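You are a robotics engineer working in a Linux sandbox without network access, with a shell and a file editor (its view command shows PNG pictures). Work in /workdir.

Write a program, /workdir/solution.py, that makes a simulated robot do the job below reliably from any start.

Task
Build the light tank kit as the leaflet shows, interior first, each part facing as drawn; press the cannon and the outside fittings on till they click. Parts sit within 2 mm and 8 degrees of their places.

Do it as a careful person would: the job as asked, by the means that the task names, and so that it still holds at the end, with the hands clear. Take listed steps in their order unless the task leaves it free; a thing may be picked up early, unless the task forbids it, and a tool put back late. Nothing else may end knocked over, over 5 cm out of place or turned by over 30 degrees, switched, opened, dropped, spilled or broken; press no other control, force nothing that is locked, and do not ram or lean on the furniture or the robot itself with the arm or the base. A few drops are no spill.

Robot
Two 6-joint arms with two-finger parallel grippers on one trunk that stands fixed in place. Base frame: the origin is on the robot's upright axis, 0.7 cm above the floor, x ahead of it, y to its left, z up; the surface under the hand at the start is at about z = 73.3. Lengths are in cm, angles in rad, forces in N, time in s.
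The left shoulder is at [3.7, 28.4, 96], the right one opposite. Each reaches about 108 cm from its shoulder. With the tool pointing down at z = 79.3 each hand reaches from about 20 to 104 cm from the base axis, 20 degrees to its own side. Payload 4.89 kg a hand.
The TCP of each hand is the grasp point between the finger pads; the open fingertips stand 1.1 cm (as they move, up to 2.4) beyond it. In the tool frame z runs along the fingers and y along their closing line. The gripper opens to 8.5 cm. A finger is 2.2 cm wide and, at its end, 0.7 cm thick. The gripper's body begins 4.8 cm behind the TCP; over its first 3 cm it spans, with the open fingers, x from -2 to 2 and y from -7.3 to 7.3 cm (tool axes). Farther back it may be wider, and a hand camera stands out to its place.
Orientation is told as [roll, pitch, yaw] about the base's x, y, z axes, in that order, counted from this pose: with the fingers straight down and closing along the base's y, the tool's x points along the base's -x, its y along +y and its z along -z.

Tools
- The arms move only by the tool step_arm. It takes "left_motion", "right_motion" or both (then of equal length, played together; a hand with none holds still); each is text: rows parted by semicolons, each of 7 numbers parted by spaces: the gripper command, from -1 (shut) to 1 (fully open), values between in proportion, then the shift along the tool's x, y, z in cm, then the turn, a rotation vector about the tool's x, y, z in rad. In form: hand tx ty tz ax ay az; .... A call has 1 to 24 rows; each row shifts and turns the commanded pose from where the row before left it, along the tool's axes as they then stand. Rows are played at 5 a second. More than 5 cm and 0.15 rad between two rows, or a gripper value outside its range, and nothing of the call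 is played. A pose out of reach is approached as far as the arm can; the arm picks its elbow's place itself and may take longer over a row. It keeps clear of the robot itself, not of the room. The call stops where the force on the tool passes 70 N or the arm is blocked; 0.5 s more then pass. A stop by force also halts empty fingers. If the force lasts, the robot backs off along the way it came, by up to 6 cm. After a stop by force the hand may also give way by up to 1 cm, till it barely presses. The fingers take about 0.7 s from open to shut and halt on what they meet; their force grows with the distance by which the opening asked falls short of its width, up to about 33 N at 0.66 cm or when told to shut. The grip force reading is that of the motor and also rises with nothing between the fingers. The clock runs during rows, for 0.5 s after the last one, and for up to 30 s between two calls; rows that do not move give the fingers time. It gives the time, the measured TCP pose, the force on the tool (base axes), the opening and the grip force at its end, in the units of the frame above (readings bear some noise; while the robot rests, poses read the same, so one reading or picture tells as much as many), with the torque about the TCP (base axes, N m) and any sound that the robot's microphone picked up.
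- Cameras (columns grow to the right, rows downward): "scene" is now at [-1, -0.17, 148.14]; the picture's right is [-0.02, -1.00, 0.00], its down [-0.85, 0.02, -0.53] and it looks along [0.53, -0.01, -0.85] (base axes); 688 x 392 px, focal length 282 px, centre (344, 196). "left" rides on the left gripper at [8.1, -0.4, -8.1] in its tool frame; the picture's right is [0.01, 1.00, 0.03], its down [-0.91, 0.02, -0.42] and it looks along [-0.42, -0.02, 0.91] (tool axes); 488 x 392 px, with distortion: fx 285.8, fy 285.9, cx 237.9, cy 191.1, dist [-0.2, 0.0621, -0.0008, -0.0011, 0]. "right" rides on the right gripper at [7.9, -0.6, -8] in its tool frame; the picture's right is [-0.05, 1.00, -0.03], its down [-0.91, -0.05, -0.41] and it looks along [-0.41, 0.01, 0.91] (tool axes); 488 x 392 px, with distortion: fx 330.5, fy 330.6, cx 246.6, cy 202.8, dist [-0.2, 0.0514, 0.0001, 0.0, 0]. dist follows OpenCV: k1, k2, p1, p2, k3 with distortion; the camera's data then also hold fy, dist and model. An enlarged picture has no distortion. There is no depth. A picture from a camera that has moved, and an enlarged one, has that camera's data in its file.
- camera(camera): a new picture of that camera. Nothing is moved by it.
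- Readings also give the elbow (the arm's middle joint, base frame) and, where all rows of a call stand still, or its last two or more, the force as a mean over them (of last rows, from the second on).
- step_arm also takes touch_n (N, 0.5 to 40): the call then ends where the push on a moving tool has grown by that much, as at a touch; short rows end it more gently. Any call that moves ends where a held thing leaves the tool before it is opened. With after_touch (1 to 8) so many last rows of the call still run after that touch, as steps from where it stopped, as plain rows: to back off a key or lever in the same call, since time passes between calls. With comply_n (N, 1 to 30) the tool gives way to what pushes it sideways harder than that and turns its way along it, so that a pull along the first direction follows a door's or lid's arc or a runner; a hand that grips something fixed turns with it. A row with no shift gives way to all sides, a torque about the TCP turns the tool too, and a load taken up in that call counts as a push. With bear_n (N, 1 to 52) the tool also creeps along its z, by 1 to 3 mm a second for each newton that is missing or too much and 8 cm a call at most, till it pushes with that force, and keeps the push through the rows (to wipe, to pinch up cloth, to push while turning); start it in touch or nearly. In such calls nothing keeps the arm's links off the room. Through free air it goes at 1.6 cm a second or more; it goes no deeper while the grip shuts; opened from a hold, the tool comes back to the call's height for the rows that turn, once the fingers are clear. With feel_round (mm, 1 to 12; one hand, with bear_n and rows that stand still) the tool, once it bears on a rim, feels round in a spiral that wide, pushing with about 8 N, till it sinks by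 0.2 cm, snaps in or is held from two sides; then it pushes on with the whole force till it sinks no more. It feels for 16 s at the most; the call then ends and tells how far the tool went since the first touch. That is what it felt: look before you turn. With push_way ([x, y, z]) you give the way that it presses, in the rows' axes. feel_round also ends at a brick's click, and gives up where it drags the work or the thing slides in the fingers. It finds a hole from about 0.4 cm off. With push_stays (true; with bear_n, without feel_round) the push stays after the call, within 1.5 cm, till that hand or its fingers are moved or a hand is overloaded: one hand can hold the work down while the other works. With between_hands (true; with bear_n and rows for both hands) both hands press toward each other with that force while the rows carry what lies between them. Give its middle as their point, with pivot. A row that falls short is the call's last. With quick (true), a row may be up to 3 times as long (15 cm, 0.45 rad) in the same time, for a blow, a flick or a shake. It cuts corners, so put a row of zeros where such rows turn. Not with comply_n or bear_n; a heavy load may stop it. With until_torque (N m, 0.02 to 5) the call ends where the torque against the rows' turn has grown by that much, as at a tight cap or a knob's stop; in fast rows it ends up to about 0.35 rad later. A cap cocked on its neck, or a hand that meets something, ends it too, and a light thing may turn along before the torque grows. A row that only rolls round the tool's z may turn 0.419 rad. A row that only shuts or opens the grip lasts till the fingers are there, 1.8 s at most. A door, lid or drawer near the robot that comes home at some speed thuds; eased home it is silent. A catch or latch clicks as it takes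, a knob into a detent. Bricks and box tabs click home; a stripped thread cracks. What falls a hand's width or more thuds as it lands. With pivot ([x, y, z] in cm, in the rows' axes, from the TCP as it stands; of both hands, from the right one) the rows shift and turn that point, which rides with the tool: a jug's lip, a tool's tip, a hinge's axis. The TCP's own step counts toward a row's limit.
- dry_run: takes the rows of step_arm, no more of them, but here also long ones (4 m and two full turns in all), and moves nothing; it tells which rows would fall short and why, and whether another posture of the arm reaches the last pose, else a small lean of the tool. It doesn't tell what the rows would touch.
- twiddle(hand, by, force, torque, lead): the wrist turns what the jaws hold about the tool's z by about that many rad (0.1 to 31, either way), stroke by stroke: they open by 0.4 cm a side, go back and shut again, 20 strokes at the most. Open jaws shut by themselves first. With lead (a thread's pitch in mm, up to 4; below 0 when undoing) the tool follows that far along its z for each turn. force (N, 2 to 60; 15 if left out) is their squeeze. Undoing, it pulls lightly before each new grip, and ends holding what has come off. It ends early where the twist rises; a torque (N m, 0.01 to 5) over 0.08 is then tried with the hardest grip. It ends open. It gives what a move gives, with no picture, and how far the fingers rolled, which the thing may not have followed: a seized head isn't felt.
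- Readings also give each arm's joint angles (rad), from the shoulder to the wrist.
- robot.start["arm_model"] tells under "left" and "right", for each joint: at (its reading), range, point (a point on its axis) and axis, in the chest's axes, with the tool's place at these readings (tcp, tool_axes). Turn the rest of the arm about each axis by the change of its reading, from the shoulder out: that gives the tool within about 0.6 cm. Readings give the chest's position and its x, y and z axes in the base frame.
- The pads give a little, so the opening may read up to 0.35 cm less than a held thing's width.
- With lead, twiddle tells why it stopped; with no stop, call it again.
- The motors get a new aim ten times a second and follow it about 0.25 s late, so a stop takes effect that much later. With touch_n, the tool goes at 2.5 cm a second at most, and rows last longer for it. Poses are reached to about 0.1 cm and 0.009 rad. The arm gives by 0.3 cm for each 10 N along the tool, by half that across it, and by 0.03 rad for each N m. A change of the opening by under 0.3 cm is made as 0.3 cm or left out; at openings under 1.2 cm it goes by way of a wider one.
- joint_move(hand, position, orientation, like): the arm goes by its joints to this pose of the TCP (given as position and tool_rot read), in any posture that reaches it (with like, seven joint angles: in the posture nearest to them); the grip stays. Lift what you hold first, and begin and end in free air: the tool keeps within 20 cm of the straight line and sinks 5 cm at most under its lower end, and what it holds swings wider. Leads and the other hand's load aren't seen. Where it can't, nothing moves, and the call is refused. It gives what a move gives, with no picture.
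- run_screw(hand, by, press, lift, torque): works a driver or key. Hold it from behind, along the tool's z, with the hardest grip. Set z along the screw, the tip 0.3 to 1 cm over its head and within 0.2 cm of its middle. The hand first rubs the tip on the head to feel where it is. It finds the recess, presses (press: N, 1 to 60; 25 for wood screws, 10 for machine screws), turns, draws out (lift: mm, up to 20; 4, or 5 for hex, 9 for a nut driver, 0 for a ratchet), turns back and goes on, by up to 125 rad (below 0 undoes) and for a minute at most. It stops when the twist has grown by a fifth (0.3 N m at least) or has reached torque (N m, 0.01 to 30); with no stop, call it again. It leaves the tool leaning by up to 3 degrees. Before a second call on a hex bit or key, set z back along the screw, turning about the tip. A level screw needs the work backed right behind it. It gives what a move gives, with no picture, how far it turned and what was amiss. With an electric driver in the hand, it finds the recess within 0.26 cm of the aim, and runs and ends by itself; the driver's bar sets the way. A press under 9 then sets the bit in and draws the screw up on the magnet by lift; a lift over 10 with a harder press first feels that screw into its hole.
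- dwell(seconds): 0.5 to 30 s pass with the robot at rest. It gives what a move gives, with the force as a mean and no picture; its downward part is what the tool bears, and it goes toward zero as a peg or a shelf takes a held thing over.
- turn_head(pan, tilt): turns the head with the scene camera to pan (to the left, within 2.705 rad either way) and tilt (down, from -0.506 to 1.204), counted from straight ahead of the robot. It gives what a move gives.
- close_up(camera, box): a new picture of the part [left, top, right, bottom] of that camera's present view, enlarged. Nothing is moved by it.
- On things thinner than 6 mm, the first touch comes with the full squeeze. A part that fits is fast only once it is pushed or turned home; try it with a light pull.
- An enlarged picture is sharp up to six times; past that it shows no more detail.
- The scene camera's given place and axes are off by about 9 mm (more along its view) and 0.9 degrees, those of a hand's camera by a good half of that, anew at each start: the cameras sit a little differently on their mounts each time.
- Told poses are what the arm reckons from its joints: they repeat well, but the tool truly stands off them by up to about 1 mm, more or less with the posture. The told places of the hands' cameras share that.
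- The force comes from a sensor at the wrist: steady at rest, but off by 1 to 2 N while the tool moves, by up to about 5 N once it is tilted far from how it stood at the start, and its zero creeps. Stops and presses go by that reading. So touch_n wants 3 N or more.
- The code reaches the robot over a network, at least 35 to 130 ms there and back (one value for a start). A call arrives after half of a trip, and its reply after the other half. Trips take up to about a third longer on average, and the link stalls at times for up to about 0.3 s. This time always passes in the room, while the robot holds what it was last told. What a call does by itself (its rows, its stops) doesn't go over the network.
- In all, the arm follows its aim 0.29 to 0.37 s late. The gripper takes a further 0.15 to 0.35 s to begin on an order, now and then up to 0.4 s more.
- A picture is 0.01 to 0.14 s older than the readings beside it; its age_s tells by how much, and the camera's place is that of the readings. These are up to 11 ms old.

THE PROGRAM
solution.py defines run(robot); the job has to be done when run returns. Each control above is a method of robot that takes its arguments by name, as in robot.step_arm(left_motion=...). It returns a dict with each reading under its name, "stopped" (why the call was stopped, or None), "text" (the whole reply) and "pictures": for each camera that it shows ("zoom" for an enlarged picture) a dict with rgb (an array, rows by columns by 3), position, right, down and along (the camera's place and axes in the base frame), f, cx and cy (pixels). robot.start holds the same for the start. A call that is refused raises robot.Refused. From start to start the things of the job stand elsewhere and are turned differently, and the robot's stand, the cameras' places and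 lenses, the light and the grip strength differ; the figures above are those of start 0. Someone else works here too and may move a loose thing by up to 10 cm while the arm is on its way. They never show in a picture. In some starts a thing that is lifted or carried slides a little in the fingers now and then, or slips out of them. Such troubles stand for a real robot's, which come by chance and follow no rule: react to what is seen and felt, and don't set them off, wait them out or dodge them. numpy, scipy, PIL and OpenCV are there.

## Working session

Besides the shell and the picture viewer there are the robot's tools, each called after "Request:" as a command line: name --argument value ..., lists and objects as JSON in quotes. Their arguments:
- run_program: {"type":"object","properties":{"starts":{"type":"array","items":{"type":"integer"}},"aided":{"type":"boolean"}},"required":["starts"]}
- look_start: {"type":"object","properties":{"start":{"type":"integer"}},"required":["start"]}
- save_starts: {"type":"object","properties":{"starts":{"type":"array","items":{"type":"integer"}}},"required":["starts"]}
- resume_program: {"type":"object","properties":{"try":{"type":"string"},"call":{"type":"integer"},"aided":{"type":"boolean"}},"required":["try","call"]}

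Start 0 reads:
clock: 0.0
left_position: [52.19, 20.44, 104.96]
left_tool_rot: [0.0, 0.0, 0.0]
left_contact_force: [0.0, 0.0, 0.0]
left_wrist_torque: [0.0, 0.0, 0.0]
left_opening: 8.51
left_grasp_force: 0.1
left_joint angles: [0.171, 0.026, 0.0, 1.785, 1.812, 1.571, 0.171]
left_elbow: [6.99, 41.11, 138.52]
right_position: [57.85, -25.34, 100.19]
right_tool_rot: [0.0, 0.0, 0.0]
right_contact_force: [0.0, 0.0, 0.0]
right_wrist_torque: [0.0, 0.0, 0.0]
right_opening: 8.51
right_grasp_force: 0.0
right_joint angles: [0.063, 0.143, 0.0, 1.784, 1.927, 1.571, 0.063]
right_elbow: [12.01, -40.89, 138.11]
chest position: [-0.0, -0.0, 96.0]
chest axes: [[1.0, 0.0, 0.0], [0.0, 1.0, 0.0], [0.0, 0.0, 1.0]]
head pan, tilt: [-0.023, 1.007]
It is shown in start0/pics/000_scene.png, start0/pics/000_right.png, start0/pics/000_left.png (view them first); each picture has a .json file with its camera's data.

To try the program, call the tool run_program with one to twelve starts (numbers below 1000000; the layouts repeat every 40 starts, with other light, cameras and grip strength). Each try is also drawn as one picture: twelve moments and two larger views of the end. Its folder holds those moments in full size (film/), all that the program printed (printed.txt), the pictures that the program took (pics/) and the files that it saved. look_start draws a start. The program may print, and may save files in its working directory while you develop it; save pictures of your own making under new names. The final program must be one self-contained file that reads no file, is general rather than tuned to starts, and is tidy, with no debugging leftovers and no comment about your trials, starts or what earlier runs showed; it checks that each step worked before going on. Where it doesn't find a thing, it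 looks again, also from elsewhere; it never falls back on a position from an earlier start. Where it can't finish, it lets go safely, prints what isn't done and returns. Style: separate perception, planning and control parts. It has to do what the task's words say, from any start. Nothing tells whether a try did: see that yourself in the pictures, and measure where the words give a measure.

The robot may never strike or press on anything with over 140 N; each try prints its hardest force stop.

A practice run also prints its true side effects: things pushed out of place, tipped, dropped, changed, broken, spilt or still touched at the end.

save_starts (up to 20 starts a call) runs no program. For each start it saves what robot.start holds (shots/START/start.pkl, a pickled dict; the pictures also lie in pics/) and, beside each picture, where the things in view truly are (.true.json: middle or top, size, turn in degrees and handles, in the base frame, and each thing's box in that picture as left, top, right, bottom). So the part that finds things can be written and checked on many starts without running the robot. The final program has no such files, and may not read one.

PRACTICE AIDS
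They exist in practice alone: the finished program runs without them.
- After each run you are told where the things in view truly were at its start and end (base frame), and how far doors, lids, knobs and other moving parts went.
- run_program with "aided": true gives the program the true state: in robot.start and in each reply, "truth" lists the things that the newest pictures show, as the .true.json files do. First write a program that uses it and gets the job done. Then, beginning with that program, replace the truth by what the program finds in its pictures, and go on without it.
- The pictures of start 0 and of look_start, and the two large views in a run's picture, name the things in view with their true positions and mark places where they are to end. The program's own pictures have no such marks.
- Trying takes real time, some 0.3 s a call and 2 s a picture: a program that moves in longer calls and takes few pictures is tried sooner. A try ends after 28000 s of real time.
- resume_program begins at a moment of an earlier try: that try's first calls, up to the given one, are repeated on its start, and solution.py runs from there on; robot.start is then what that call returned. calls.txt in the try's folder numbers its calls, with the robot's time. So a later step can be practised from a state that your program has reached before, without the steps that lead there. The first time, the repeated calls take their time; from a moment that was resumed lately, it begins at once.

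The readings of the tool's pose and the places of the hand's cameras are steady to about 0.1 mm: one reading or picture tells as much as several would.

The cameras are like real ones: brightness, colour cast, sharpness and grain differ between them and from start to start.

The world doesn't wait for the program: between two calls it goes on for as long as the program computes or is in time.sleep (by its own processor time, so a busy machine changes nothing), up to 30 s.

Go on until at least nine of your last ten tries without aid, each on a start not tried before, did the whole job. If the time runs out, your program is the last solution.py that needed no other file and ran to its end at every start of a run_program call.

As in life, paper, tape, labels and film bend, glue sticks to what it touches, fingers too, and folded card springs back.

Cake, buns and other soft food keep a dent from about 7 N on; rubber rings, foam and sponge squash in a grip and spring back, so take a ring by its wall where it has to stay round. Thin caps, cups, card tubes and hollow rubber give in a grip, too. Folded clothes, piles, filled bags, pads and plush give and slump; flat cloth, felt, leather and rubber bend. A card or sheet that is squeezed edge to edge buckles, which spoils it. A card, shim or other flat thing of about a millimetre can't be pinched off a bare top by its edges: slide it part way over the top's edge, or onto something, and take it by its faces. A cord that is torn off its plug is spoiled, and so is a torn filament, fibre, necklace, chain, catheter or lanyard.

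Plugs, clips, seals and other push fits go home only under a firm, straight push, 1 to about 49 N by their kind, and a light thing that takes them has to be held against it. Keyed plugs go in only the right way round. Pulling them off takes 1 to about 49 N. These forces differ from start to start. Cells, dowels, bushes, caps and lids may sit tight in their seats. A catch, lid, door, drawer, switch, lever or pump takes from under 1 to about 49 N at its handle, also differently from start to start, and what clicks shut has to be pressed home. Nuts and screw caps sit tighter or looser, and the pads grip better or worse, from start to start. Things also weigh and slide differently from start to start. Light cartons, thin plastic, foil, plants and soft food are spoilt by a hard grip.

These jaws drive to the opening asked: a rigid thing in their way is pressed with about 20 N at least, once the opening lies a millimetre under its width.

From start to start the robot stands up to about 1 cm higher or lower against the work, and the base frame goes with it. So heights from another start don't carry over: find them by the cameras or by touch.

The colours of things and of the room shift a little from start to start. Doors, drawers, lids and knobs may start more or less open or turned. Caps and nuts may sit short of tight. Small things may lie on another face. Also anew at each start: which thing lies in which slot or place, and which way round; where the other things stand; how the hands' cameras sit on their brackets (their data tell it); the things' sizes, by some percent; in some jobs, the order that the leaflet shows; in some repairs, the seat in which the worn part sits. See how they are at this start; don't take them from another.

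```bash
cd /workdir; ls -laR . | head -50; cat start0/pics/*.json; nproc; free -g; python3 -c "import cv2, scipy, numpy; print(cv2.__version__, scipy.__version__, numpy.__version__)"; python3 --version
```

```text
.:
total 16
drwxr-xr-x  4 agent agent 4096 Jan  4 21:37 .
drwxr-xr-x 22 root  root  4096 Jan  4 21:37 ..
drwxr-xr-x  2 agent agent 4096 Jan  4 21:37 pics
drwxr-xr-x  3 agent agent 4096 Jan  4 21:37 start0

./pics:
total 8
drwxr-xr-x 2 agent agent 4096 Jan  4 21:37 .
drwxr-xr-x 4 agent agent 4096 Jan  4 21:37 ..

./start0:
total 12
drwxr-xr-x 3 agent agent 4096 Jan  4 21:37 .
drwxr-xr-x 4 agent agent 4096 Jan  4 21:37 ..
drwxr-xr-x 2 agent agent 4096 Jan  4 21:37 pics

./start0/pics:
total 992
drwxr-xr-x 2 agent agent   4096 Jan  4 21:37 .
drwxr-xr-x 3 agent agent   4096 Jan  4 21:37 ..
-rw-r--r-- 1 agent agent    275 Jan  1  1970 000_left.json
-rw-r--r-- 1 agent agent 294966 Jan  1  1970 000_left.png
-rw-r--r-- 1 agent agent    268 Jan  1  1970 000_right.json
-rw-r--r-- 1 agent agent 293288 Jan  1  1970 000_right.png
-rw-r--r-- 1 agent agent    196 Jan  1  1970 000_scene.json
-rw-r--r-- 1 agent agent 399707 Jan  1  1970 000_scene.png
{"position": [44.16, 20.03, 113.14], "right": [-0.0101, 0.9995, -0.0311], "down": [0.9057, 0.0224, 0.4233], "along": [0.4238, -0.0239, -0.9055], "f": 285.8, "cx": 237.9, "cy": 191.1, "fy": 285.9, "dist": [-0.2, 0.0621, -0.0008, -0.0011, 0], "model": "radial", "age_s": 0.038}{"position": [49.94, -25.83, 108.16], "right": [0.0466, 0.9985, 0.0288], "down": [0.9119, -0.0543, 0.4069], "along": [0.4079, 0.0073, -0.913], "f": 330.5, "cx": 246.6, "cy": 202.8, "fy": 330.6, "dist": [-0.2, 0.0514, 0.0001, 0.0, 0], "model": "radial", "age_s": 0.024}{"position": [-1.0, -0.17, 148.14], "right": [-0.0231, -0.9997, 0.0], "down": [-0.8452, 0.0195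, -0.5341], "along": [0.5339, -0.0124, -0.8454], "f": 281.8, "cx": 344.0, "cy": 196.0, "age_s": 0.034}2
               total        used        free      shared  buff/cache   available
Mem:               3           0           3           0           0           3
Swap:              0           0           0
4.12.0 1.16.1 2.3.5
Python 3.13.15
```

View /workdir/start0/pics/000_scene.png

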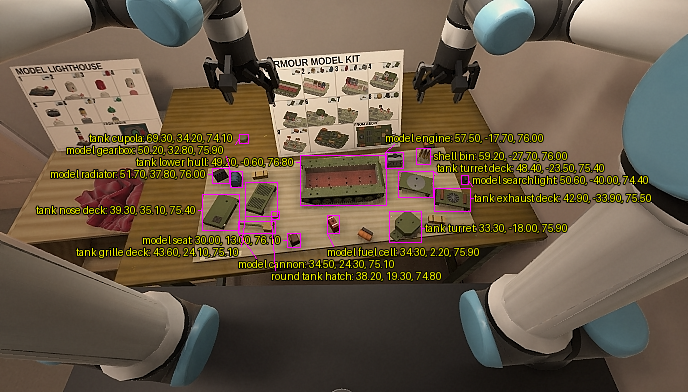

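View /workdir/start0/pics/000_right.png

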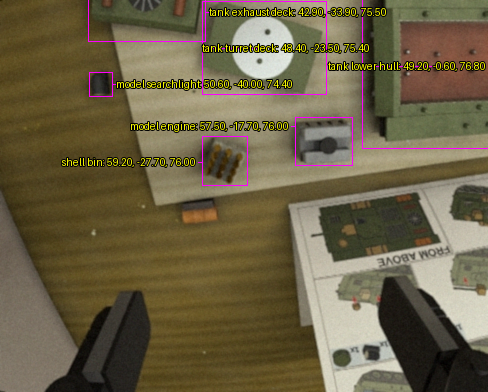

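View /workdir/start0/pics/000_left.png

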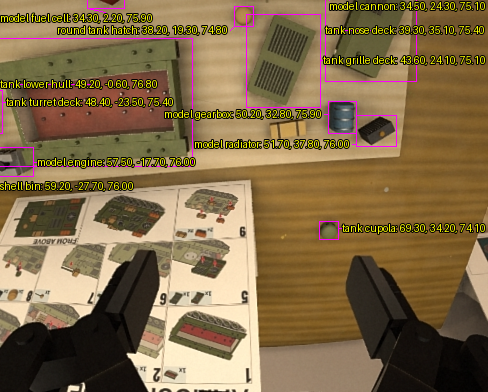

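Request:
save_starts --starts '[0,1,2,3,4,5,6,7,8,9,10,11,12,13,14,15,16,17,18,19]'

```text
shots/0: start.pkl, pics/000_scene.true.json, pics/000_right.true.json, pics/000_left.true.json
shots/1: start.pkl, pics/000_scene.true.json, pics/000_right.true.json, pics/000_left.true.json
shots/2: start.pkl, pics/000_scene.true.json, pics/000_right.true.json, pics/000_left.true.json
shots/3: start.pkl, pics/000_scene.true.json, pics/000_right.true.json, pics/000_left.true.json
shots/4: start.pkl, pics/000_scene.true.json, pics/000_right.true.json, pics/000_left.true.json
shots/5: start.pkl, pics/000_scene.true.json, pics/000_right.true.json, pics/000_left.true.json
shots/6: start.pkl, pics/000_scene.true.json, pics/000_right.true.json, pics/000_left.true.json
shots/7: start.pkl, pics/000_scene.true.json, pics/000_right.true.json, pics/000_left.true.json
shots/8: start.pkl, pics/000_scene.true.json, pics/000_right.true.json, pics/000_left.true.json
shots/9: start.pkl, pics/000_scene.true.json, pics/000_right.true.json, pics/000_left.true.json
shots/10: start.pkl, pics/000_scene.true.json, pics/000_right.true.json, pics/000_left.true.json
shots/11: start.pkl, pics/000_scene.true.json, pics/000_right.true.json, pics/000_left.true.json
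shots/12: start.pkl, pics/000_scene.true.json, pics/000_right.true.json, pics/000_left.true.json
shots/13: start.pkl, pics/000_scene.true.json, pics/000_right.true.json, pics/000_left.true.json
shots/14: start.pkl, pics/000_scene.true.json, pics/000_right.true.json, pics/000_left.true.json
shots/15: start.pkl, pics/000_scene.true.json, pics/000_right.true.json, pics/000_left.true.json
shots/16: start.pkl, pics/000_scene.true.json, pics/000_right.true.json, pics/000_left.true.json
shots/17: start.pkl, pics/000_scene.true.json, pics/000_right.true.json, pics/000_left.true.json
shots/18: start.pkl, pics/000_scene.true.json, pics/000_right.true.json, pics/000_left.true.json
shots/19: start.pkl, pics/000_scene.true.json, pics/000_right.true.json, pics/000_left.true.json
```

```bash
cd /workdir; ls -R shots | head -30; cat shots/0/pics/*scene.true.json; which gcc g++ cc; pip list 2>/dev/null
```

```text
shots:
0
1
10
11
12
13
14
15
16
17
18
19
2
3
4
5
6
7
8
9

shots/0:
pics
start.pkl

shots/0/pics:
000_left.json
000_left.png
000_left.true.json
{"time_s": 0.0, "things": [{"name": "tank lower hull", "centre": [49.2, -0.6, 76.8], "size": [25.4, 14.3, 5.2], "yaw": -86.0, "tilt": 0, "foot_top_z": [74.2, 79.4], "box": [300, 155, 386, 205]}, {"name": "model gearbox", "centre": [50.2, 32.8, 75.9], "size": [2.7, 3.6, 3.6], "yaw": -84.0, "tilt": 0, "foot_top_z": [74.2, 77.7], "box": [230, 171, 242, 187]}, {"name": "model seat", "centre": [30.0, 13.0, 76.1], "size": [2.5, 2.7, 3.9], "yaw": -64.0, "tilt": 0, "foot_top_z": [74.2, 78.0], "box": [287, 233, 300, 247]}, {"name": "shell bin", "centre": [59.2, -27.7, 76.0], "size": [3.6, 3.4, 3.8], "yaw": -26.0, "tilt": 0, "foot_top_z": [74.2, 77.9], "box": [416, 148, 430, 164]}, {"name": "model engine", "centre": [57.5, -17.7, 76.0], "size":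 [5.0, 3.6, 3.7], "yaw": 92.0, "tilt": 0, "foot_top_z": [74.2, 77.8], "box": [385, 152, 403, 168]}, {"name": "model radiator", "centre": [51.7, 37.8, 76.0], "size": [1.5, 3.8, 3.7], "yaw": 35.0, "tilt": 0, "foot_top_z": [74.2, 77.8], "box": [212, 168, 229, 183]}, {"name": "model fuel cell", "centre": [34.3, 2.2, 75.9], "size": [1.7, 3.8, 3.6], "yaw": 118.0, "tilt": 0, "foot_top_z": [74.2, 77.7], "box": [327, 215, 339, 233]}, {"name": "tank nose deck", "centre": [39.3, 35.1, 75.4], "size": [6.1, 9.9, 2.5], "yaw": -107.0, "tilt": 0, "foot_top_z": [74.2, 76.7], "box": [202, 194, 239, 230]}, {"name": "tank turret deck", "centre": [48.4, -23.5, 75.4], "size": [6.1, 9.9, 2.5], "yaw": 162.0, "tilt": 0, "foot_top_z": [74.2, 76.7], "box": [398, 171, 433, 197]}, {"name": "tank grille deck", "centre": [43.6, 24.1, 75.1], "size": [5.4, 9.9, 1.9], "yaw": -109.0, "tilt": 0, "foot_top_z": [74.2, 76.0], "box": [245, 182, 277, 216]}, {"name": "tank exhaust deck", "centre": [42.9, -33.9, 75.5], "size": [5.6, 9.9, 2.7], "yaw": 167.0, "tilt": 0, "foot_top_z": [74.2, 76.8], "box": [434, 188, 470, 211]}, {"name": "tank turret", "centre": [33.3, -18.0, 75.9], "size": [8.9, 5.9, 3.5], "yaw": 131.0, "tilt": 0, "foot_top_z": [74.2, 77.6], "box": [389, 211, 421, 242]}, {"name": "model cannon", "centre": [34.5, 24.3, 75.1], "size": [10.1, 2.7, 1.9], "yaw": 84.0, "tilt": 0, "foot_top_z": [74.2, 76.0], "box": [238, 221, 275, 233]}, {"name": "tank cupola", "centre": [69.3, 34.2, 74.1], "size": [2.8, 2.8, 1.7], "yaw": -116.0, "tilt": 0, "foot_top_z": [73.3, 74.9], "box": [239, 134, 248, 143]}, {"name": "model searchlight", "centre": [50.6, -40.0, 74.4], "size": [2.3, 1.5, 2.2], "yaw": -2.0, "tilt": 0, "foot_top_z": [73.3, 75.5], "box": [461, 175, 468, 184]}, {"name": "round tank hatch", "centre": [38.2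, 19.3, 74.8], "size": [2.2, 2.2, 1.4], "yaw": 12.0, "tilt": 0, "foot_top_z": [74.2, 75.5], "box": [271, 211, 279, 219]}]}which: no gcc in (/usr/local/sbin:/usr/local/bin:/usr/sbin:/usr/bin:/sbin:/bin)
which: no g++ in (/usr/local/sbin:/usr/local/bin:/usr/sbin:/usr/bin:/sbin:/bin)
which: no cc in (/usr/local/sbin:/usr/local/bin:/usr/sbin:/usr/bin:/sbin:/bin)
```

Request:
save_starts --starts '[20,21,22,23,24,25,26,27,28,29,30,31,32,33,34,35,36,37,38,39]'

```text
shots/20: start.pkl, pics/000_scene.true.json, pics/000_right.true.json, pics/000_left.true.json
shots/21: start.pkl, pics/000_scene.true.json, pics/000_right.true.json, pics/000_left.true.json
shots/22: start.pkl, pics/000_scene.true.json, pics/000_right.true.json, pics/000_left.true.json
shots/23: start.pkl, pics/000_scene.true.json, pics/000_right.true.json, pics/000_left.true.json
shots/24: start.pkl, pics/000_scene.true.json, pics/000_right.true.json, pics/000_left.true.json
shots/25: start.pkl, pics/000_scene.true.json, pics/000_right.true.json, pics/000_left.true.json
shots/26: start.pkl, pics/000_scene.true.json, pics/000_right.true.json, pics/000_left.true.json
shots/27: start.pkl, pics/000_scene.true.json, pics/000_right.true.json, pics/000_left.true.json
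shots/28: start.pkl, pics/000_scene.true.json, pics/000_right.true.json, pics/000_left.true.json
shots/29: start.pkl, pics/000_scene.true.json, pics/000_right.true.json, pics/000_left.true.json
shots/30: start.pkl, pics/000_scene.true.json, pics/000_right.true.json, pics/000_left.true.json
shots/31: start.pkl, pics/000_scene.true.json, pics/000_right.true.json, pics/000_left.true.json
shots/32: start.pkl, pics/000_scene.true.json, pics/000_right.true.json, pics/000_left.true.json
shots/33: start.pkl, pics/000_scene.true.json, pics/000_right.true.json, pics/000_left.true.json
shots/34: start.pkl, pics/000_scene.true.json, pics/000_right.true.json, pics/000_left.true.json
shots/35: start.pkl, pics/000_scene.true.json, pics/000_right.true.json, pics/000_left.true.json
shots/36: start.pkl, pics/000_scene.true.json, pics/000_right.true.json, pics/000_left.true.json
shots/37: start.pkl, pics/000_scene.true.json, pics/000_right.true.json, pics/000_left.true.json
shots/38: start.pkl, pics/000_scene.true.json, pics/000_right.true.json, pics/000_left.true.json
shots/39: start.pkl, pics/000_scene.true.json, pics/000_right.true.json, pics/000_left.true.json
```

```bash
cd /workdir; python3 -c "
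import pickle, json
s=pickle.load(open('shots/0/start.pkl','rb'))
for k,v in s.items():
    if k=='pictures':
        for c,p in v.items(): print(c,{a:(b if a!='rgb' else b.shape) for a,b in p.items()})
    else: print(k,':',v)
from collections import defaultdict
D=defaultdict(list)
for i in range(20):
    T={}
    for c in ['scene','left','right']:
        for t in json.load(open(f'shots/{i}/pics/000_{c}.true.json'))['things']: T[t['name']]=t
    print(i,len(T), T['tank lower hull'])
    for n,t in T.items(): D[n].append((i,t))
for n,l in D.items():
    print(n,len(l),[i for i,t in l])
    print('   ',set(tuple(t['size']) for i,t in l), set(t['tilt'] for i,t in l))
"
python3 -c "
import importlib
for m in ['sklearn','torch','numba','matplotlib','skimage','jax','mujoco','PIL']:
    try: importlib.import_module(m); print(m,'yes')
    except Exception as e: print(m,'no')
"; lscpu | head -40
```

```text
stopped : None
text : clock: 0.0
left_position: [52.19, 20.44, 104.96]
left_tool_rot: [0.0, 0.0, 0.0]
left_contact_force: [0.0, 0.0, 0.0]
left_wrist_torque: [0.0, 0.0, 0.0]
left_opening: 8.51
left_grasp_force: 0.1
left_joint angles: [0.171, 0.026, 0.0, 1.785, 1.812, 1.571, 0.171]
left_elbow: [6.99, 41.11, 138.52]
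right_position: [57.85, -25.34, 100.19]
right_tool_rot: [0.0, 0.0, 0.0]
right_contact_force: [0.0, 0.0, 0.0]
right_wrist_torque: [0.0, 0.0, 0.0]
right_opening: 8.51
right_grasp_force: 0.0
right_joint angles: [0.063, 0.143, 0.0, 1.784, 1.927, 1.571, 0.063]
right_elbow: [12.01, -40.89, 138.11]
chest position: [-0.0, -0.0, 96.0]
chest axes: [[1.0, 0.0, 0.0], [0.0, 1.0, 0.0], [0.0, 0.0, 1.0]]
head pan, tilt: [-0.023, 1.007]
clock : 0.0
left_position : [52.19, 20.44, 104.96]
left_tool_rot : [0.0, 0.0, 0.0]
left_contact_force : [0.0, 0.0, 0.0]
left_wrist_torque : [0.0, 0.0, 0.0]
left_opening : 8.51
left_grasp_force : 0.1
left_joint angles : [0.171, 0.026, 0.0, 1.785, 1.812, 1.571, 0.171]
left_elbow : [6.99, 41.11, 138.52]
right_position : [57.85, -25.34, 100.19]
right_tool_rot : [0.0, 0.0, 0.0]
right_contact_force : [0.0, 0.0, 0.0]
right_wrist_torque : [0.0, 0.0, 0.0]
right_opening : 8.51
right_grasp_force : 0.0
right_joint angles : [0.063, 0.143, 0.0, 1.784, 1.927, 1.571, 0.063]
right_elbow : [12.01, -40.89, 138.11]
chest position : [-0.0, -0.0, 96.0]
chest axes : [[1.0, 0.0, 0.0], [0.0, 1.0, 0.0], [0.0, 0.0, 1.0]]
head pan, tilt : [-0.023, 1.007]
scene {'position': array([ -1.  ,  -0.17, 148.14]), 'right': array([-0.0231, -0.9997,  0.    ]), 'down': array([-0.8452,  0.0195, -0.5341]), 'along': array([ 0.5339, -0.0124, -0.8454]), 'f': 281.8, 'cx': 344.0, 'cy': 196.0, 'age_s': 0.034, 'rgb': (392, 688, 3)}
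right {'position': array([ 49.94, -25.83, 108.16]), 'right': array([0.0466, 0.9985, 0.0288]), 'down': array([ 0.9119, -0.0543,  0.4069]), 'along': array([ 0.4079,  0.0073, -0.913 ]), 'f': 330.5, 'cx': 246.6, 'cy': 202.8, 'fy': 330.6, 'dist': array([-2.00e-01,  5.14e-02,  1.00e-04,  0.00e+00,  0.00e+00]), 'model': 'radial', 'age_s': 0.024, 'rgb': (392, 488, 3)}
left {'position': array([ 44.16,  20.03, 113.14]), 'right': array([-0.0101,  0.9995, -0.0311]), 'down': array([0.9057, 0.0224, 0.4233]), 'along': array([ 0.4238, -0.0239, -0.9055]), 'f': 285.8, 'cx': 237.9, 'cy': 191.1, 'fy': 285.9, 'dist': array([-0.2   ,  0.0621, -0.0008, -0.0011,  0.    ]), 'model': 'radial', 'age_s': 0.038, 'rgb': (392, 488, 3)}
arm_model : {'left': {'at': [0.17052, 0.02601, 0.0, 1.78512, 1.81148, 1.57045, 0.17104], 'range': [[-2.96706, 2.96706], [-1.65806, 1.95477], [0.0, 0.0], [0.03491, 2.86234], [-1.15192, 4.76475], [-2.96706, 2.96706], [-3.05433, 3.05433]], 'point': [[6.0, 42.0, 0.0], [3.66, 28.4, 0.0], [3.66, 28.4, 0.0], [6.97, 41.12, 42.49], [44.49, 34.66, 33.15], [42.34, 22.14, 33.15], [52.19, 20.44, 23.16]], 'axis': [[0.0, 0.0, -1.0], [0.1698, 0.9855, 0.0], [0.0, 0.0, 0.0], [0.1698, 0.9855, 0.0], [-0.1698, -0.9855, 0.0], [0.9855, -0.1698, 0.0003], [-0.0003, 0.0005, 1.0]], 'slides': [False, False, False, False, False, False, False], 'tcp': [52.2, 20.43, 8.95], 'tool_axes': [[-1.0, -0.0005, -0.0003], [-0.0005, 1.0, -0.0005], [0.0003, -0.0005, -1.0]]}, 'right': {'at': [0.06248, 0.14329, 0.0, 1.78408, 1.92772, 1.57115, 0.06248], 'range': [[-2.96706, 2.96706], [-1.65806, 1.95477], [0.0, 0.0], [0.03491, 2.86234], [-1.15192, 4.76475], [-2.96706, 2.96706], [-3.05433, 3.05433]], 'point': [[6.0, -42.0, 0.0], [5.14, -28.23, 0.0], [5.14, -28.23, 0.0], [12.01, -40.92, 42.06], [48.68, -38.63, 28.38],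 [47.88, -25.96, 28.38], [57.87, -25.33, 18.39]], 'axis': [[0.0, 0.0, 1.0], [-0.0624, 0.9981, 0.0], [0.0, 0.0, 0.0], [-0.0624, 0.9981, 0.0], [0.0624, -0.9981, 0.0], [-0.9981, -0.0624, -0.0004], [0.0004, -0.0003, -1.0]], 'slides': [False, False, False, False, False, False, False], 'tcp': [57.87, -25.34, 4.18], 'tool_axes': [[-1.0, 0.0001, -0.0004], [0.0001, 1.0, -0.0003], [0.0004, -0.0003, -1.0]]}}
0 16 {'name': 'tank lower hull', 'centre': [49.2, -0.6, 76.8], 'size': [25.4, 14.3, 5.2], 'yaw': -86.0, 'tilt': 0, 'foot_top_z': [74.2, 79.4], 'box': [362, -15, 511, 148]}
1 16 {'name': 'tank lower hull', 'centre': [79.9, -3.1, 77.9], 'size': [23.5, 13.2, 4.9], 'yaw': -89.0, 'tilt': 0, 'foot_top_z': [75.5, 80.4], 'box': [278, 184, 445, 294]}
2 16 {'name': 'tank lower hull', 'centre': [72.4, -1.9, 78.2], 'size': [24.1, 13.5, 5.0], 'yaw': -107.0, 'tilt': 0, 'foot_top_z': [75.8, 80.7], 'box': [393, 186, 518, 338]}
3 16 {'name': 'tank lower hull', 'centre': [69.9, -3.7, 77.5], 'size': [25.4, 14.3, 5.3], 'yaw': -84.0, 'tilt': 0, 'foot_top_z': [74.9, 80.2], 'box': [365, 140, 508, 270]}
4 16 {'name': 'tank lower hull', 'centre': [56.6, -2.0, 76.6], 'size': [24.7, 13.9, 5.1], 'yaw': 82.0, 'tilt': 0, 'foot_top_z': [74.0, 79.1], 'box': [305, 80, 496, 215]}
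5 16 {'name': 'tank lower hull', 'centre': [46.9, -10.9, 77.5], 'size': [24.5, 13.8, 5.1], 'yaw': -100.0, 'tilt': 0, 'foot_top_z': [74.9, 80.0], 'box': [420, -25, 513, 117]}
6 16 {'name': 'tank lower hull', 'centre': [43.9, -2.2, 77.9], 'size': [23.6, 13.2, 4.9], 'yaw': -86.0, 'tilt': 0, 'foot_top_z': [75.4, 80.3], 'box': [372, -18, 504, 112]}
7 16 {'name': 'tank lower hull', 'centre': [50.4, 0.2, 77.5], 'size': [22.4, 12.6, 4.6], 'yaw': -91.0, 'tilt': 0, 'foot_top_z': [75.2, 79.8], 'box': [362, -36, 499, 70]}
8 16 {'name': 'tank lower hull', 'centre': [67.3, -24.5, 77.0], 'size': [25.5, 14.3, 5.3], 'yaw': -87.0, 'tilt': 0, 'foot_top_z': [74.4, 79.6], 'box': [262, 207, 424, 298]}
9 16 {'name': 'tank lower hull', 'centre': [80.6, 8.0, 77.8], 'size': [25.7, 14.5, 5.3], 'yaw': 100.0, 'tilt': 0, 'foot_top_z': [75.1, 80.4], 'box': [372, 162, 527, 306]}
10 16 {'name': 'tank lower hull', 'centre': [63.6, -0.7, 77.0], 'size': [25.3, 14.2, 5.2], 'yaw': -95.0, 'tilt': 0, 'foot_top_z': [74.3, 79.6], 'box': [264, 101, 481, 221]}
11 16 {'name': 'tank lower hull', 'centre': [57.8, 1.5, 76.8], 'size': [25.2, 14.1, 5.2], 'yaw': 71.0, 'tilt': 0, 'foot_top_z': [74.2, 79.4], 'box': [313, -20, 525, 140]}
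12 16 {'name': 'tank lower hull', 'centre': [55.3, -4.1, 77.8], 'size': [24.4, 13.7, 5.0], 'yaw': 78.0, 'tilt': 0, 'foot_top_z': [75.3, 80.4], 'box': [263, 20, 469, 177]}
13 16 {'name': 'tank lower hull', 'centre': [75.6, 1.6, 77.7], 'size': [25.3, 14.2, 5.2], 'yaw': -90.0, 'tilt': 0, 'foot_top_z': [75.1, 80.3], 'box': [353, 180, 511, 309]}
14 16 {'name': 'tank lower hull', 'centre': [77.5, -1.6, 78.0], 'size': [24.0, 13.5, 5.0], 'yaw': -82.0, 'tilt': 0, 'foot_top_z': [75.6, 80.5], 'box': [278, 215, 422, 309]}
15 16 {'name': 'tank lower hull', 'centre': [48.1, -0.1, 76.6], 'size': [25.5, 14.3, 5.3], 'yaw': -157.0, 'tilt': 0, 'foot_top_z': [74.0, 79.2], 'box': [321, -37, 506, 161]}
16 16 {'name': 'tank lower hull', 'centre': [45.9, -0.7, 77.3], 'size': [25.3, 14.2, 5.2], 'yaw': 21.0, 'tilt': 0, 'foot_top_z': [74.7, 79.9]}
17 16 {'name': 'tank lower hull', 'centre': [50.1, -10.6, 78.1], 'size': [23.6, 13.3, 4.9], 'yaw': -112.0, 'tilt': 0, 'foot_top_z': [75.7, 80.6], 'box': [468, 26, 511, 117]}
18 16 {'name': 'tank lower hull', 'centre': [51.2, -0.2, 77.6], 'size': [22.6, 12.7, 4.7], 'yaw': -93.0, 'tilt': 0, 'foot_top_z': [75.3, 79.9]}
19 16 {'name': 'tank lower hull', 'centre': [63.0, 1.1, 77.5], 'size': [24.2, 13.6, 5.0], 'yaw': -82.0, 'tilt': 0, 'foot_top_z': [75.0, 80.0], 'box': [274, 84, 480, 227]}
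tank lower hull 20 [0, 1, 2, 3, 4, 5, 6, 7, 8, 9, 10, 11, 12, 13, 14, 15, 16, 17, 18, 19]
    {(24.1, 13.5, 5.0), (25.7, 14.5, 5.3), (24.0, 13.5, 5.0), (25.5, 14.3, 5.3), (24.5, 13.8, 5.1), (23.6, 13.2, 4.9), (22.6, 12.7, 4.7), (22.4, 12.6, 4.6), (25.3, 14.2, 5.2), (25.4, 14.3, 5.3), (24.7, 13.9, 5.1), (25.4, 14.3, 5.2), (25.2, 14.1, 5.2), (23.6, 13.3, 4.9), (24.2, 13.6, 5.0), (24.4, 13.7, 5.0), (23.5, 13.2, 4.9)} {0}
model gearbox 20 [0, 1, 2, 3, 4, 5, 6, 7, 8, 9, 10, 11, 12, 13, 14, 15, 16, 17, 18, 19]
    {(2.4, 3.2, 3.2), (2.6, 3.4, 3.4), (2.7, 3.5, 3.5), (2.7, 3.6, 3.6), (2.5, 3.3, 3.3), (2.4, 3.1, 3.1), (2.8, 3.6, 3.6)} {0}
model seat 20 [0, 1, 2, 3, 4, 5, 6, 7, 8, 9, 10, 11, 12, 13, 14, 15, 16, 17, 18, 19]
    {(2.4, 2.6, 3.7), (2.2, 2.4, 3.4), (2.6, 2.8, 3.9), (2.5, 2.7, 3.8), (2.4, 2.7, 3.8), (2.5, 2.7, 3.9), (2.3, 2.5, 3.6)} {0, 18, 22}
shell bin 20 [0, 1, 2, 3, 4, 5, 6, 7, 8, 9, 10, 11, 12, 13, 14, 15, 16, 17, 18, 19]
    {(3.6, 3.4, 3.8), (3.3, 3.1, 3.5), (3.5, 3.3, 3.8), (3.1, 3.0, 3.3), (3.2, 3.0, 3.4), (3.4, 3.2, 3.6), (3.6, 3.3, 3.8), (3.5, 3.3, 3.7)} {0}
model engine 20 [0, 1, 2, 3, 4, 5, 6, 7, 8, 9, 10, 11, 12, 13, 14, 15, 16, 17, 18, 19]
    {(5.1, 3.6, 3.7), (5.0, 3.5, 3.6), (4.5, 3.2, 3.3), (4.7, 3.3, 3.4), (4.8, 3.4, 3.5), (4.4, 3.1, 3.2), (5.0, 3.6, 3.7), (4.9, 3.4, 3.5), (4.9, 3.5, 3.6), (5.0, 3.5, 3.7)} {0}
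model radiator 20 [0, 1, 2, 3, 4, 5, 6, 7, 8, 9, 10, 11, 12, 13, 14, 15, 16, 17, 18, 19]
    {(1.5, 3.8, 3.7), (1.4, 3.5, 3.4), (1.5, 3.7, 3.6), (1.4, 3.6, 3.5), (1.3, 3.4, 3.3), (1.4, 3.7, 3.6), (1.3, 3.3, 3.2)} {0}
model fuel cell 20 [0, 1, 2, 3, 4, 5, 6, 7, 8, 9, 10, 11, 12, 13, 14, 15, 16, 17, 18, 19]
    {(1.7, 3.8, 3.6), (1.6, 3.5, 3.3), (1.5, 3.4, 3.2), (1.6, 3.7, 3.5), (1.7, 3.8, 3.5), (1.5, 3.3, 3.1), (1.7, 3.7, 3.5), (1.6, 3.6, 3.4)} {0, 16, 90}
tank nose deck 20 [0, 1, 2, 3, 4, 5, 6, 7, 8, 9, 10, 11, 12, 13, 14, 15, 16, 17, 18, 19]
    {(5.9, 9.6, 2.4), (6.2, 10.0, 2.6), (5.8, 9.5, 2.4), (5.8, 9.4, 2.4), (6.1, 9.8, 2.5), (5.7, 9.3, 2.4), (5.4, 8.8, 2.2), (6.1, 9.9, 2.5), (5.9, 9.5, 2.4), (5.8, 9.3, 2.4), (5.4, 8.7, 2.2), (5.7, 9.2, 2.3), (5.6, 9.1, 2.3), (6.0, 9.8, 2.5)} {0, 6, 7, 8, 9}
tank turret deck 20 [0, 1, 2, 3, 4, 5, 6, 7, 8, 9, 10, 11, 12, 13, 14, 15, 16, 17, 18, 19]
    {(5.9, 9.6, 2.4), (6.2, 10.0, 2.6), (5.8, 9.5, 2.4), (5.8, 9.4, 2.4), (6.1, 9.8, 2.5), (5.7, 9.3, 2.4), (5.4, 8.8, 2.2), (6.1, 9.9, 2.5), (5.9, 9.5, 2.4), (5.8, 9.3, 2.4), (5.4, 8.7, 2.2), (5.7, 9.2, 2.3), (5.6, 9.1, 2.3), (6.0, 9.8, 2.5)} {0}
tank grille deck 20 [0, 1, 2, 3, 4, 5, 6, 7, 8, 9, 10, 11, 12, 13, 14, 15, 16, 17, 18, 19]
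    {(5.3, 9.6, 1.8), (5.4, 9.8, 1.9), (5.5, 10.0, 1.9), (5.4, 9.9, 1.9), (5.2, 9.5, 1.8), (5.1, 9.2, 1.8), (4.8, 8.8, 1.7), (5.0, 9.1, 1.7), (5.2, 9.4, 1.8), (5.2, 9.3, 1.8), (5.3, 9.5, 1.8), (5.5, 9.9, 1.9), (4.8, 8.7, 1.7)} {0}
tank exhaust deck 20 [0, 1, 2, 3, 4, 5, 6, 7, 8, 9, 10, 11, 12, 13, 14, 15, 16, 17, 18, 19]
    {(5.4, 9.6, 2.6), (5.3, 9.5, 2.6), (5.4, 9.5, 2.6), (5.6, 9.8, 2.7), (5.5, 9.8, 2.7), (5.3, 9.3, 2.5), (4.9, 8.8, 2.4), (5.1, 9.1, 2.5), (5.3, 9.4, 2.6), (4.9, 8.7, 2.4), (5.6, 10.0, 2.7), (5.6, 9.9, 2.7), (5.2, 9.2, 2.5)} {0}
tank turret 20 [0, 1, 2, 3, 4, 5, 6, 7, 8, 9, 10, 11, 12, 13, 14, 15, 16, 17, 18, 19]
    {(8.9, 5.9, 3.4), (7.9, 5.2, 3.1), (8.6, 5.7, 3.3), (8.6, 5.6, 3.3), (8.3, 5.5, 3.2), (9.0, 6.0, 3.5), (8.3, 5.4, 3.2), (8.4, 5.5, 3.3), (8.5, 5.6, 3.3), (8.9, 5.9, 3.5), (8.7, 5.7, 3.4), (8.4, 5.6, 3.3), (8.8, 5.8, 3.4), (8.9, 5.8, 3.4), (9.0, 5.9, 3.5)} {0}
model cannon 20 [0, 1, 2, 3, 4, 5, 6, 7, 8, 9, 10, 11, 12, 13, 14, 15, 16, 17, 18, 19]
    {(9.4, 2.5, 1.8), (9.3, 2.5, 1.7), (8.9, 2.4, 1.7), (9.8, 2.7, 1.8), (10.2, 2.8, 1.9), (10.0, 2.7, 1.9), (9.6, 2.6, 1.8), (9.7, 2.6, 1.8), (10.1, 2.7, 1.9), (9.5, 2.6, 1.8), (9.0, 2.4, 1.7)} {0}
tank cupola 20 [0, 1, 2, 3, 4, 5, 6, 7, 8, 9, 10, 11, 12, 13, 14, 15, 16, 17, 18, 19]
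    {(2.7, 2.7, 1.6), (2.8, 2.8, 1.6), (2.9, 2.9, 1.7), (2.5, 2.5, 1.5), (2.6, 2.6, 1.6), (2.8, 2.8, 1.7)} {0, 30}
model searchlight 20 [0, 1, 2, 3, 4, 5, 6, 7, 8, 9, 10, 11, 12, 13, 14, 15, 16, 17, 18, 19]
    {(2.0, 1.3, 1.9), (2.2, 1.4, 2.1), (2.1, 1.3, 2.0), (2.3, 1.5, 2.2), (2.1, 1.4, 2.0)} {0, 86}
round tank hatch 20 [0, 1, 2, 3, 4, 5, 6, 7, 8, 9, 10, 11, 12, 13, 14, 15, 16, 17, 18, 19]
    {(1.9, 1.9, 1.2), (2.0, 2.0, 1.3), (2.2, 2.2, 1.4), (2.1, 2.1, 1.3), (2.0, 2.0, 1.2)} {0}
sklearn no
torch no
numba no
matplotlib no
skimage no
jax no
mujoco yes
PIL yesbash: lscpu: command not found
```

```bash
cd /workdir; mkdir -p dev/v; cat > dev/util.py <<'E'
import pickle, json, numpy as np, cv2, glob, os
from PIL import Image
def truth(i):
    T={}
    for c in ['scene','left','right']:
        for t in json.load(open(f'/workdir/shots/{i}/pics/000_{c}.true.json'))['things']: T[t['name']]=t
    return T
def start(i): return pickle.load(open(f'/workdir/shots/{i}/start.pkl','rb'))
def mont(ims,cols,path=None,labels=None,scale=1):
    h=max(i.shape[0] for i in ims); w=max(i.shape[1] for i in ims)
    rows=(len(ims)+cols-1)//cols
    M=np.zeros((rows*h,cols*w,3),np.uint8)
    for k,im in enumerate(ims):
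        if im.ndim==2: im=np.dstack([im]*3)
        im=np.ascontiguousarray(np.clip(im,0,255).astype(np.uint8))
        if labels: 
            cv2.putText(im,str(labels[k]),(3,14),0,0.45,(0,0,0),3);cv2.putText(im,str(labels[k]),(3,14),0,0.45,(255,255,0),1)
        M[k//cols*h:k//cols*h+im.shape[0],k%cols*w:k%cols*w+im.shape[1]]=im
    if scale!=1: M=cv2.resize(M,None,fx=scale,fy=scale,interpolation=cv2.INTER_AREA if scale<1 else cv2.INTER_CUBIC)
    if path: Image.fromarray(M).save(path)
    return M
E
cd dev; python3 -c "
from util import *
for b in range(4):
    mont([start(i)['pictures']['scene']['rgb'] for i in range(b*10,b*10+10)],3,f'v/sc{b}.png',list(range(b*10,b*10+10)))
for i in range(40):
    T=truth(i); h=T['tank lower hull']
    P=np.array([t['centre'] for t in T.values()])
    print(i,len(T),h['centre'],h['yaw'],h['size'][0],'x',P[:,0].min(),P[:,0].max(),'y',P[:,1].min(),P[:,1].max(),'feet',sorted(set(t['foot_top_z'][0] for t in T.values())),[(n,t['tilt']) for n,t in T.items() if t['tilt']])
"
```

```text
0 16 [49.2, -0.6, 76.8] -86.0 25.4 x 30.0 69.3 y -40.0 37.8 feet [73.3, 74.2] []
1 16 [79.9, -3.1, 77.9] -89.0 23.5 x 60.6 96.5 y -43.4 31.1 feet [74.5, 74.6, 75.5] [('tank nose deck', 6), ('model searchlight', 86)]
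2 16 [72.4, -1.9, 78.2] -107.0 24.1 x 55.8 86.7 y -46.3 36.2 feet [74.9, 75.7, 75.8] [('model fuel cell', 90), ('tank nose deck', 8), ('model searchlight', 86)]
3 16 [69.9, -3.7, 77.5] -84.0 25.4 x 56.1 83.5 y -48.2 30.3 feet [74.0, 74.9] [('model fuel cell', 16)]
4 16 [56.6, -2.0, 76.6] 82.0 24.7 x 35.8 65.2 y -48.8 39.1 feet [73.2, 74.0] []
5 16 [46.9, -10.9, 77.5] -100.0 24.5 x 30.0 56.5 y -59.1 21.2 feet [74.1, 74.9] []
6 16 [43.9, -2.2, 77.9] -86.0 23.6 x 26.8 60.3 y -50.0 36.3 feet [74.5, 75.3, 75.4] [('model searchlight', 86)]
7 16 [50.4, 0.2, 77.5] -91.0 22.4 x 31.6 64.5 y -49.5 31.2 feet [74.3, 75.1, 75.2] [('model searchlight', 86)]
8 16 [67.3, -24.5, 77.0] -87.0 25.5 x 52.2 80.1 y -72.0 9.4 feet [73.5, 74.3, 74.4] [('tank nose deck', 8), ('model searchlight', 86)]
9 16 [80.6, 8.0, 77.8] 100.0 25.7 x 56.5 89.8 y -43.5 37.3 feet [74.2, 75.1] [('model seat', 22)]
10 16 [63.6, -0.7, 77.0] -95.0 25.3 x 44.7 74.6 y -47.5 30.6 feet [73.5, 74.3] []
11 16 [57.8, 1.5, 76.8] 71.0 25.2 x 40.6 73.5 y -40.5 40.4 feet [73.4, 74.1, 74.2] [('model searchlight', 86)]
12 16 [55.3, -4.1, 77.8] 78.0 24.4 x 37.0 64.9 y -50.5 32.6 feet [74.5, 75.3] []
13 16 [75.6, 1.6, 77.7] -90.0 25.3 x 54.1 88.9 y -43.7 37.2 feet [74.2, 75.1] [('model seat', 18), ('tank nose deck', 9), ('tank cupola', 30)]
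14 16 [77.5, -1.6, 78.0] -82.0 24.0 x 60.7 87.2 y -48.2 39.1 feet [74.7, 75.5, 75.6] [('model searchlight', 86)]
15 16 [48.1, -0.1, 76.6] -157.0 25.5 x 31.1 63.4 y -42.4 37.2 feet [73.1, 74.0] []
16 16 [45.9, -0.7, 77.3] 21.0 25.3 x 29.3 59.5 y -44.3 40.2 feet [73.8, 74.7] []
17 16 [50.1, -10.6, 78.1] -112.0 23.6 x 33.9 66.2 y -51.5 30.3 feet [74.8, 74.9, 75.7] [('model searchlight', 86)]
18 16 [51.2, -0.2, 77.6] -93.0 22.6 x 31.8 67.2 y -42.4 33.6 feet [74.3, 74.4, 75.3] [('tank nose deck', 7), ('model searchlight', 86)]
19 16 [63.0, 1.1, 77.5] -82.0 24.2 x 46.2 73.5 y -47.9 34.4 feet [74.1, 74.9, 75.0] [('model searchlight', 86)]
20 16 [44.4, -4.5, 76.6] -98.0 23.3 x 24.7 60.3 y -52.4 30.5 feet [73.2, 73.3, 74.2] [('shell bin', 16), ('model searchlight', 86)]
21 16 [71.5, 8.2, 77.0] -82.0 23.5 x 53.1 89.0 y -40.2 35.7 feet [73.6, 73.7, 74.5] [('model searchlight', 86)]
22 16 [46.2, -8.6, 76.6] -83.0 22.4 x 24.2 61.3 y -51.6 26.2 feet [73.4, 73.5, 74.3] [('model searchlight', 86)]
23 16 [51.1, -5.0, 76.6] -86.0 23.1 x 32.7 58.4 y -49.5 29.8 feet [73.4, 74.1, 74.2] [('model searchlight', 86)]
24 16 [52.2, 5.0, 77.5] -75.0 25.4 x 31.5 65.8 y -39.5 42.7 feet [74.0, 74.9] [('model seat', 90)]
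25 16 [72.8, 4.3, 77.5] -89.0 24.6 x 54.5 87.4 y -43.6 39.1 feet [74.0, 74.1, 75.0] [('model searchlight', 86)]
26 16 [41.2, -4.5, 77.9] -88.0 26.2 x 24.3 53.2 y -50.5 29.5 feet [74.2, 74.3, 75.2] [('tank turret deck', 6), ('model searchlight', 86)]
27 16 [76.1, 19.1, 77.7] -49.0 23.5 x 41.1 103.8 y -25.1 44.7 feet [74.3, 74.4, 75.2, 75.3] [('tank cupola', 27), ('model searchlight', 86)]
28 16 [60.5, 4.6, 77.2] -85.0 23.8 x 47.2 73.9 y -42.3 44.7 feet [73.9, 74.7, 74.8] [('model searchlight', 86)]
29 16 [48.3, -9.4, 77.9] -79.0 24.7 x 33.2 56.6 y -55.4 28.2 feet [74.3, 74.4, 75.3] [('model searchlight', 86)]
30 16 [56.3, 0.9, 76.7] -85.0 22.7 x 36.9 68.9 y -43.2 41.5 feet [73.5, 74.4] [('tank nose deck', 7)]
31 16 [80.5, -3.2, 78.0] -83.0 25.5 x 62.6 91.6 y -50.6 31.6 feet [74.5, 75.3, 75.4] []
32 16 [49.5, -6.9, 78.1] -110.0 25.2 x 28.9 62.2 y -53.5 33.2 feet [74.4, 74.6, 75.4, 75.5] [('model fuel cell', 16), ('tank nose deck', 6), ('tank cupola', 28), ('model searchlight', 86)]
33 16 [58.1, 2.7, 77.8] -87.0 26.2 x 41.6 70.2 y -43.9 42.8 feet [74.2, 75.0, 75.1] [('model searchlight', 86)]
34 16 [46.0, -4.5, 76.7] -108.0 25.7 x 26.6 57.4 y -49.8 27.8 feet [73.1, 74.0] []
35 16 [81.2, 4.2, 78.2] -88.0 23.0 x 64.3 92.2 y -35.7 39.3 feet [75.0, 75.8] [('tank turret deck', 6)]
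36 16 [71.0, -1.9, 78.3] -99.0 25.7 x 50.8 83.4 y -46.2 35.2 feet [74.8, 75.5, 75.6] [('model searchlight', 86)]
37 16 [66.2, 4.7, 78.2] -72.0 23.6 x 46.9 80.4 y -40.5 39.2 feet [74.8, 74.9, 75.8] [('model engine', 18), ('tank nose deck', 6), ('model searchlight', 86)]
38 16 [70.2, 3.9, 76.7] -89.0 25.2 x 52.0 79.6 y -45.8 36.7 feet [73.2, 74.1] [('model engine', 16)]
39 16 [71.1, 1.4, 76.8] -44.0 22.5 x 52.2 105.7 y -37.4 38.5 feet [73.6, 74.4] [('tank nose deck', 8)]
```

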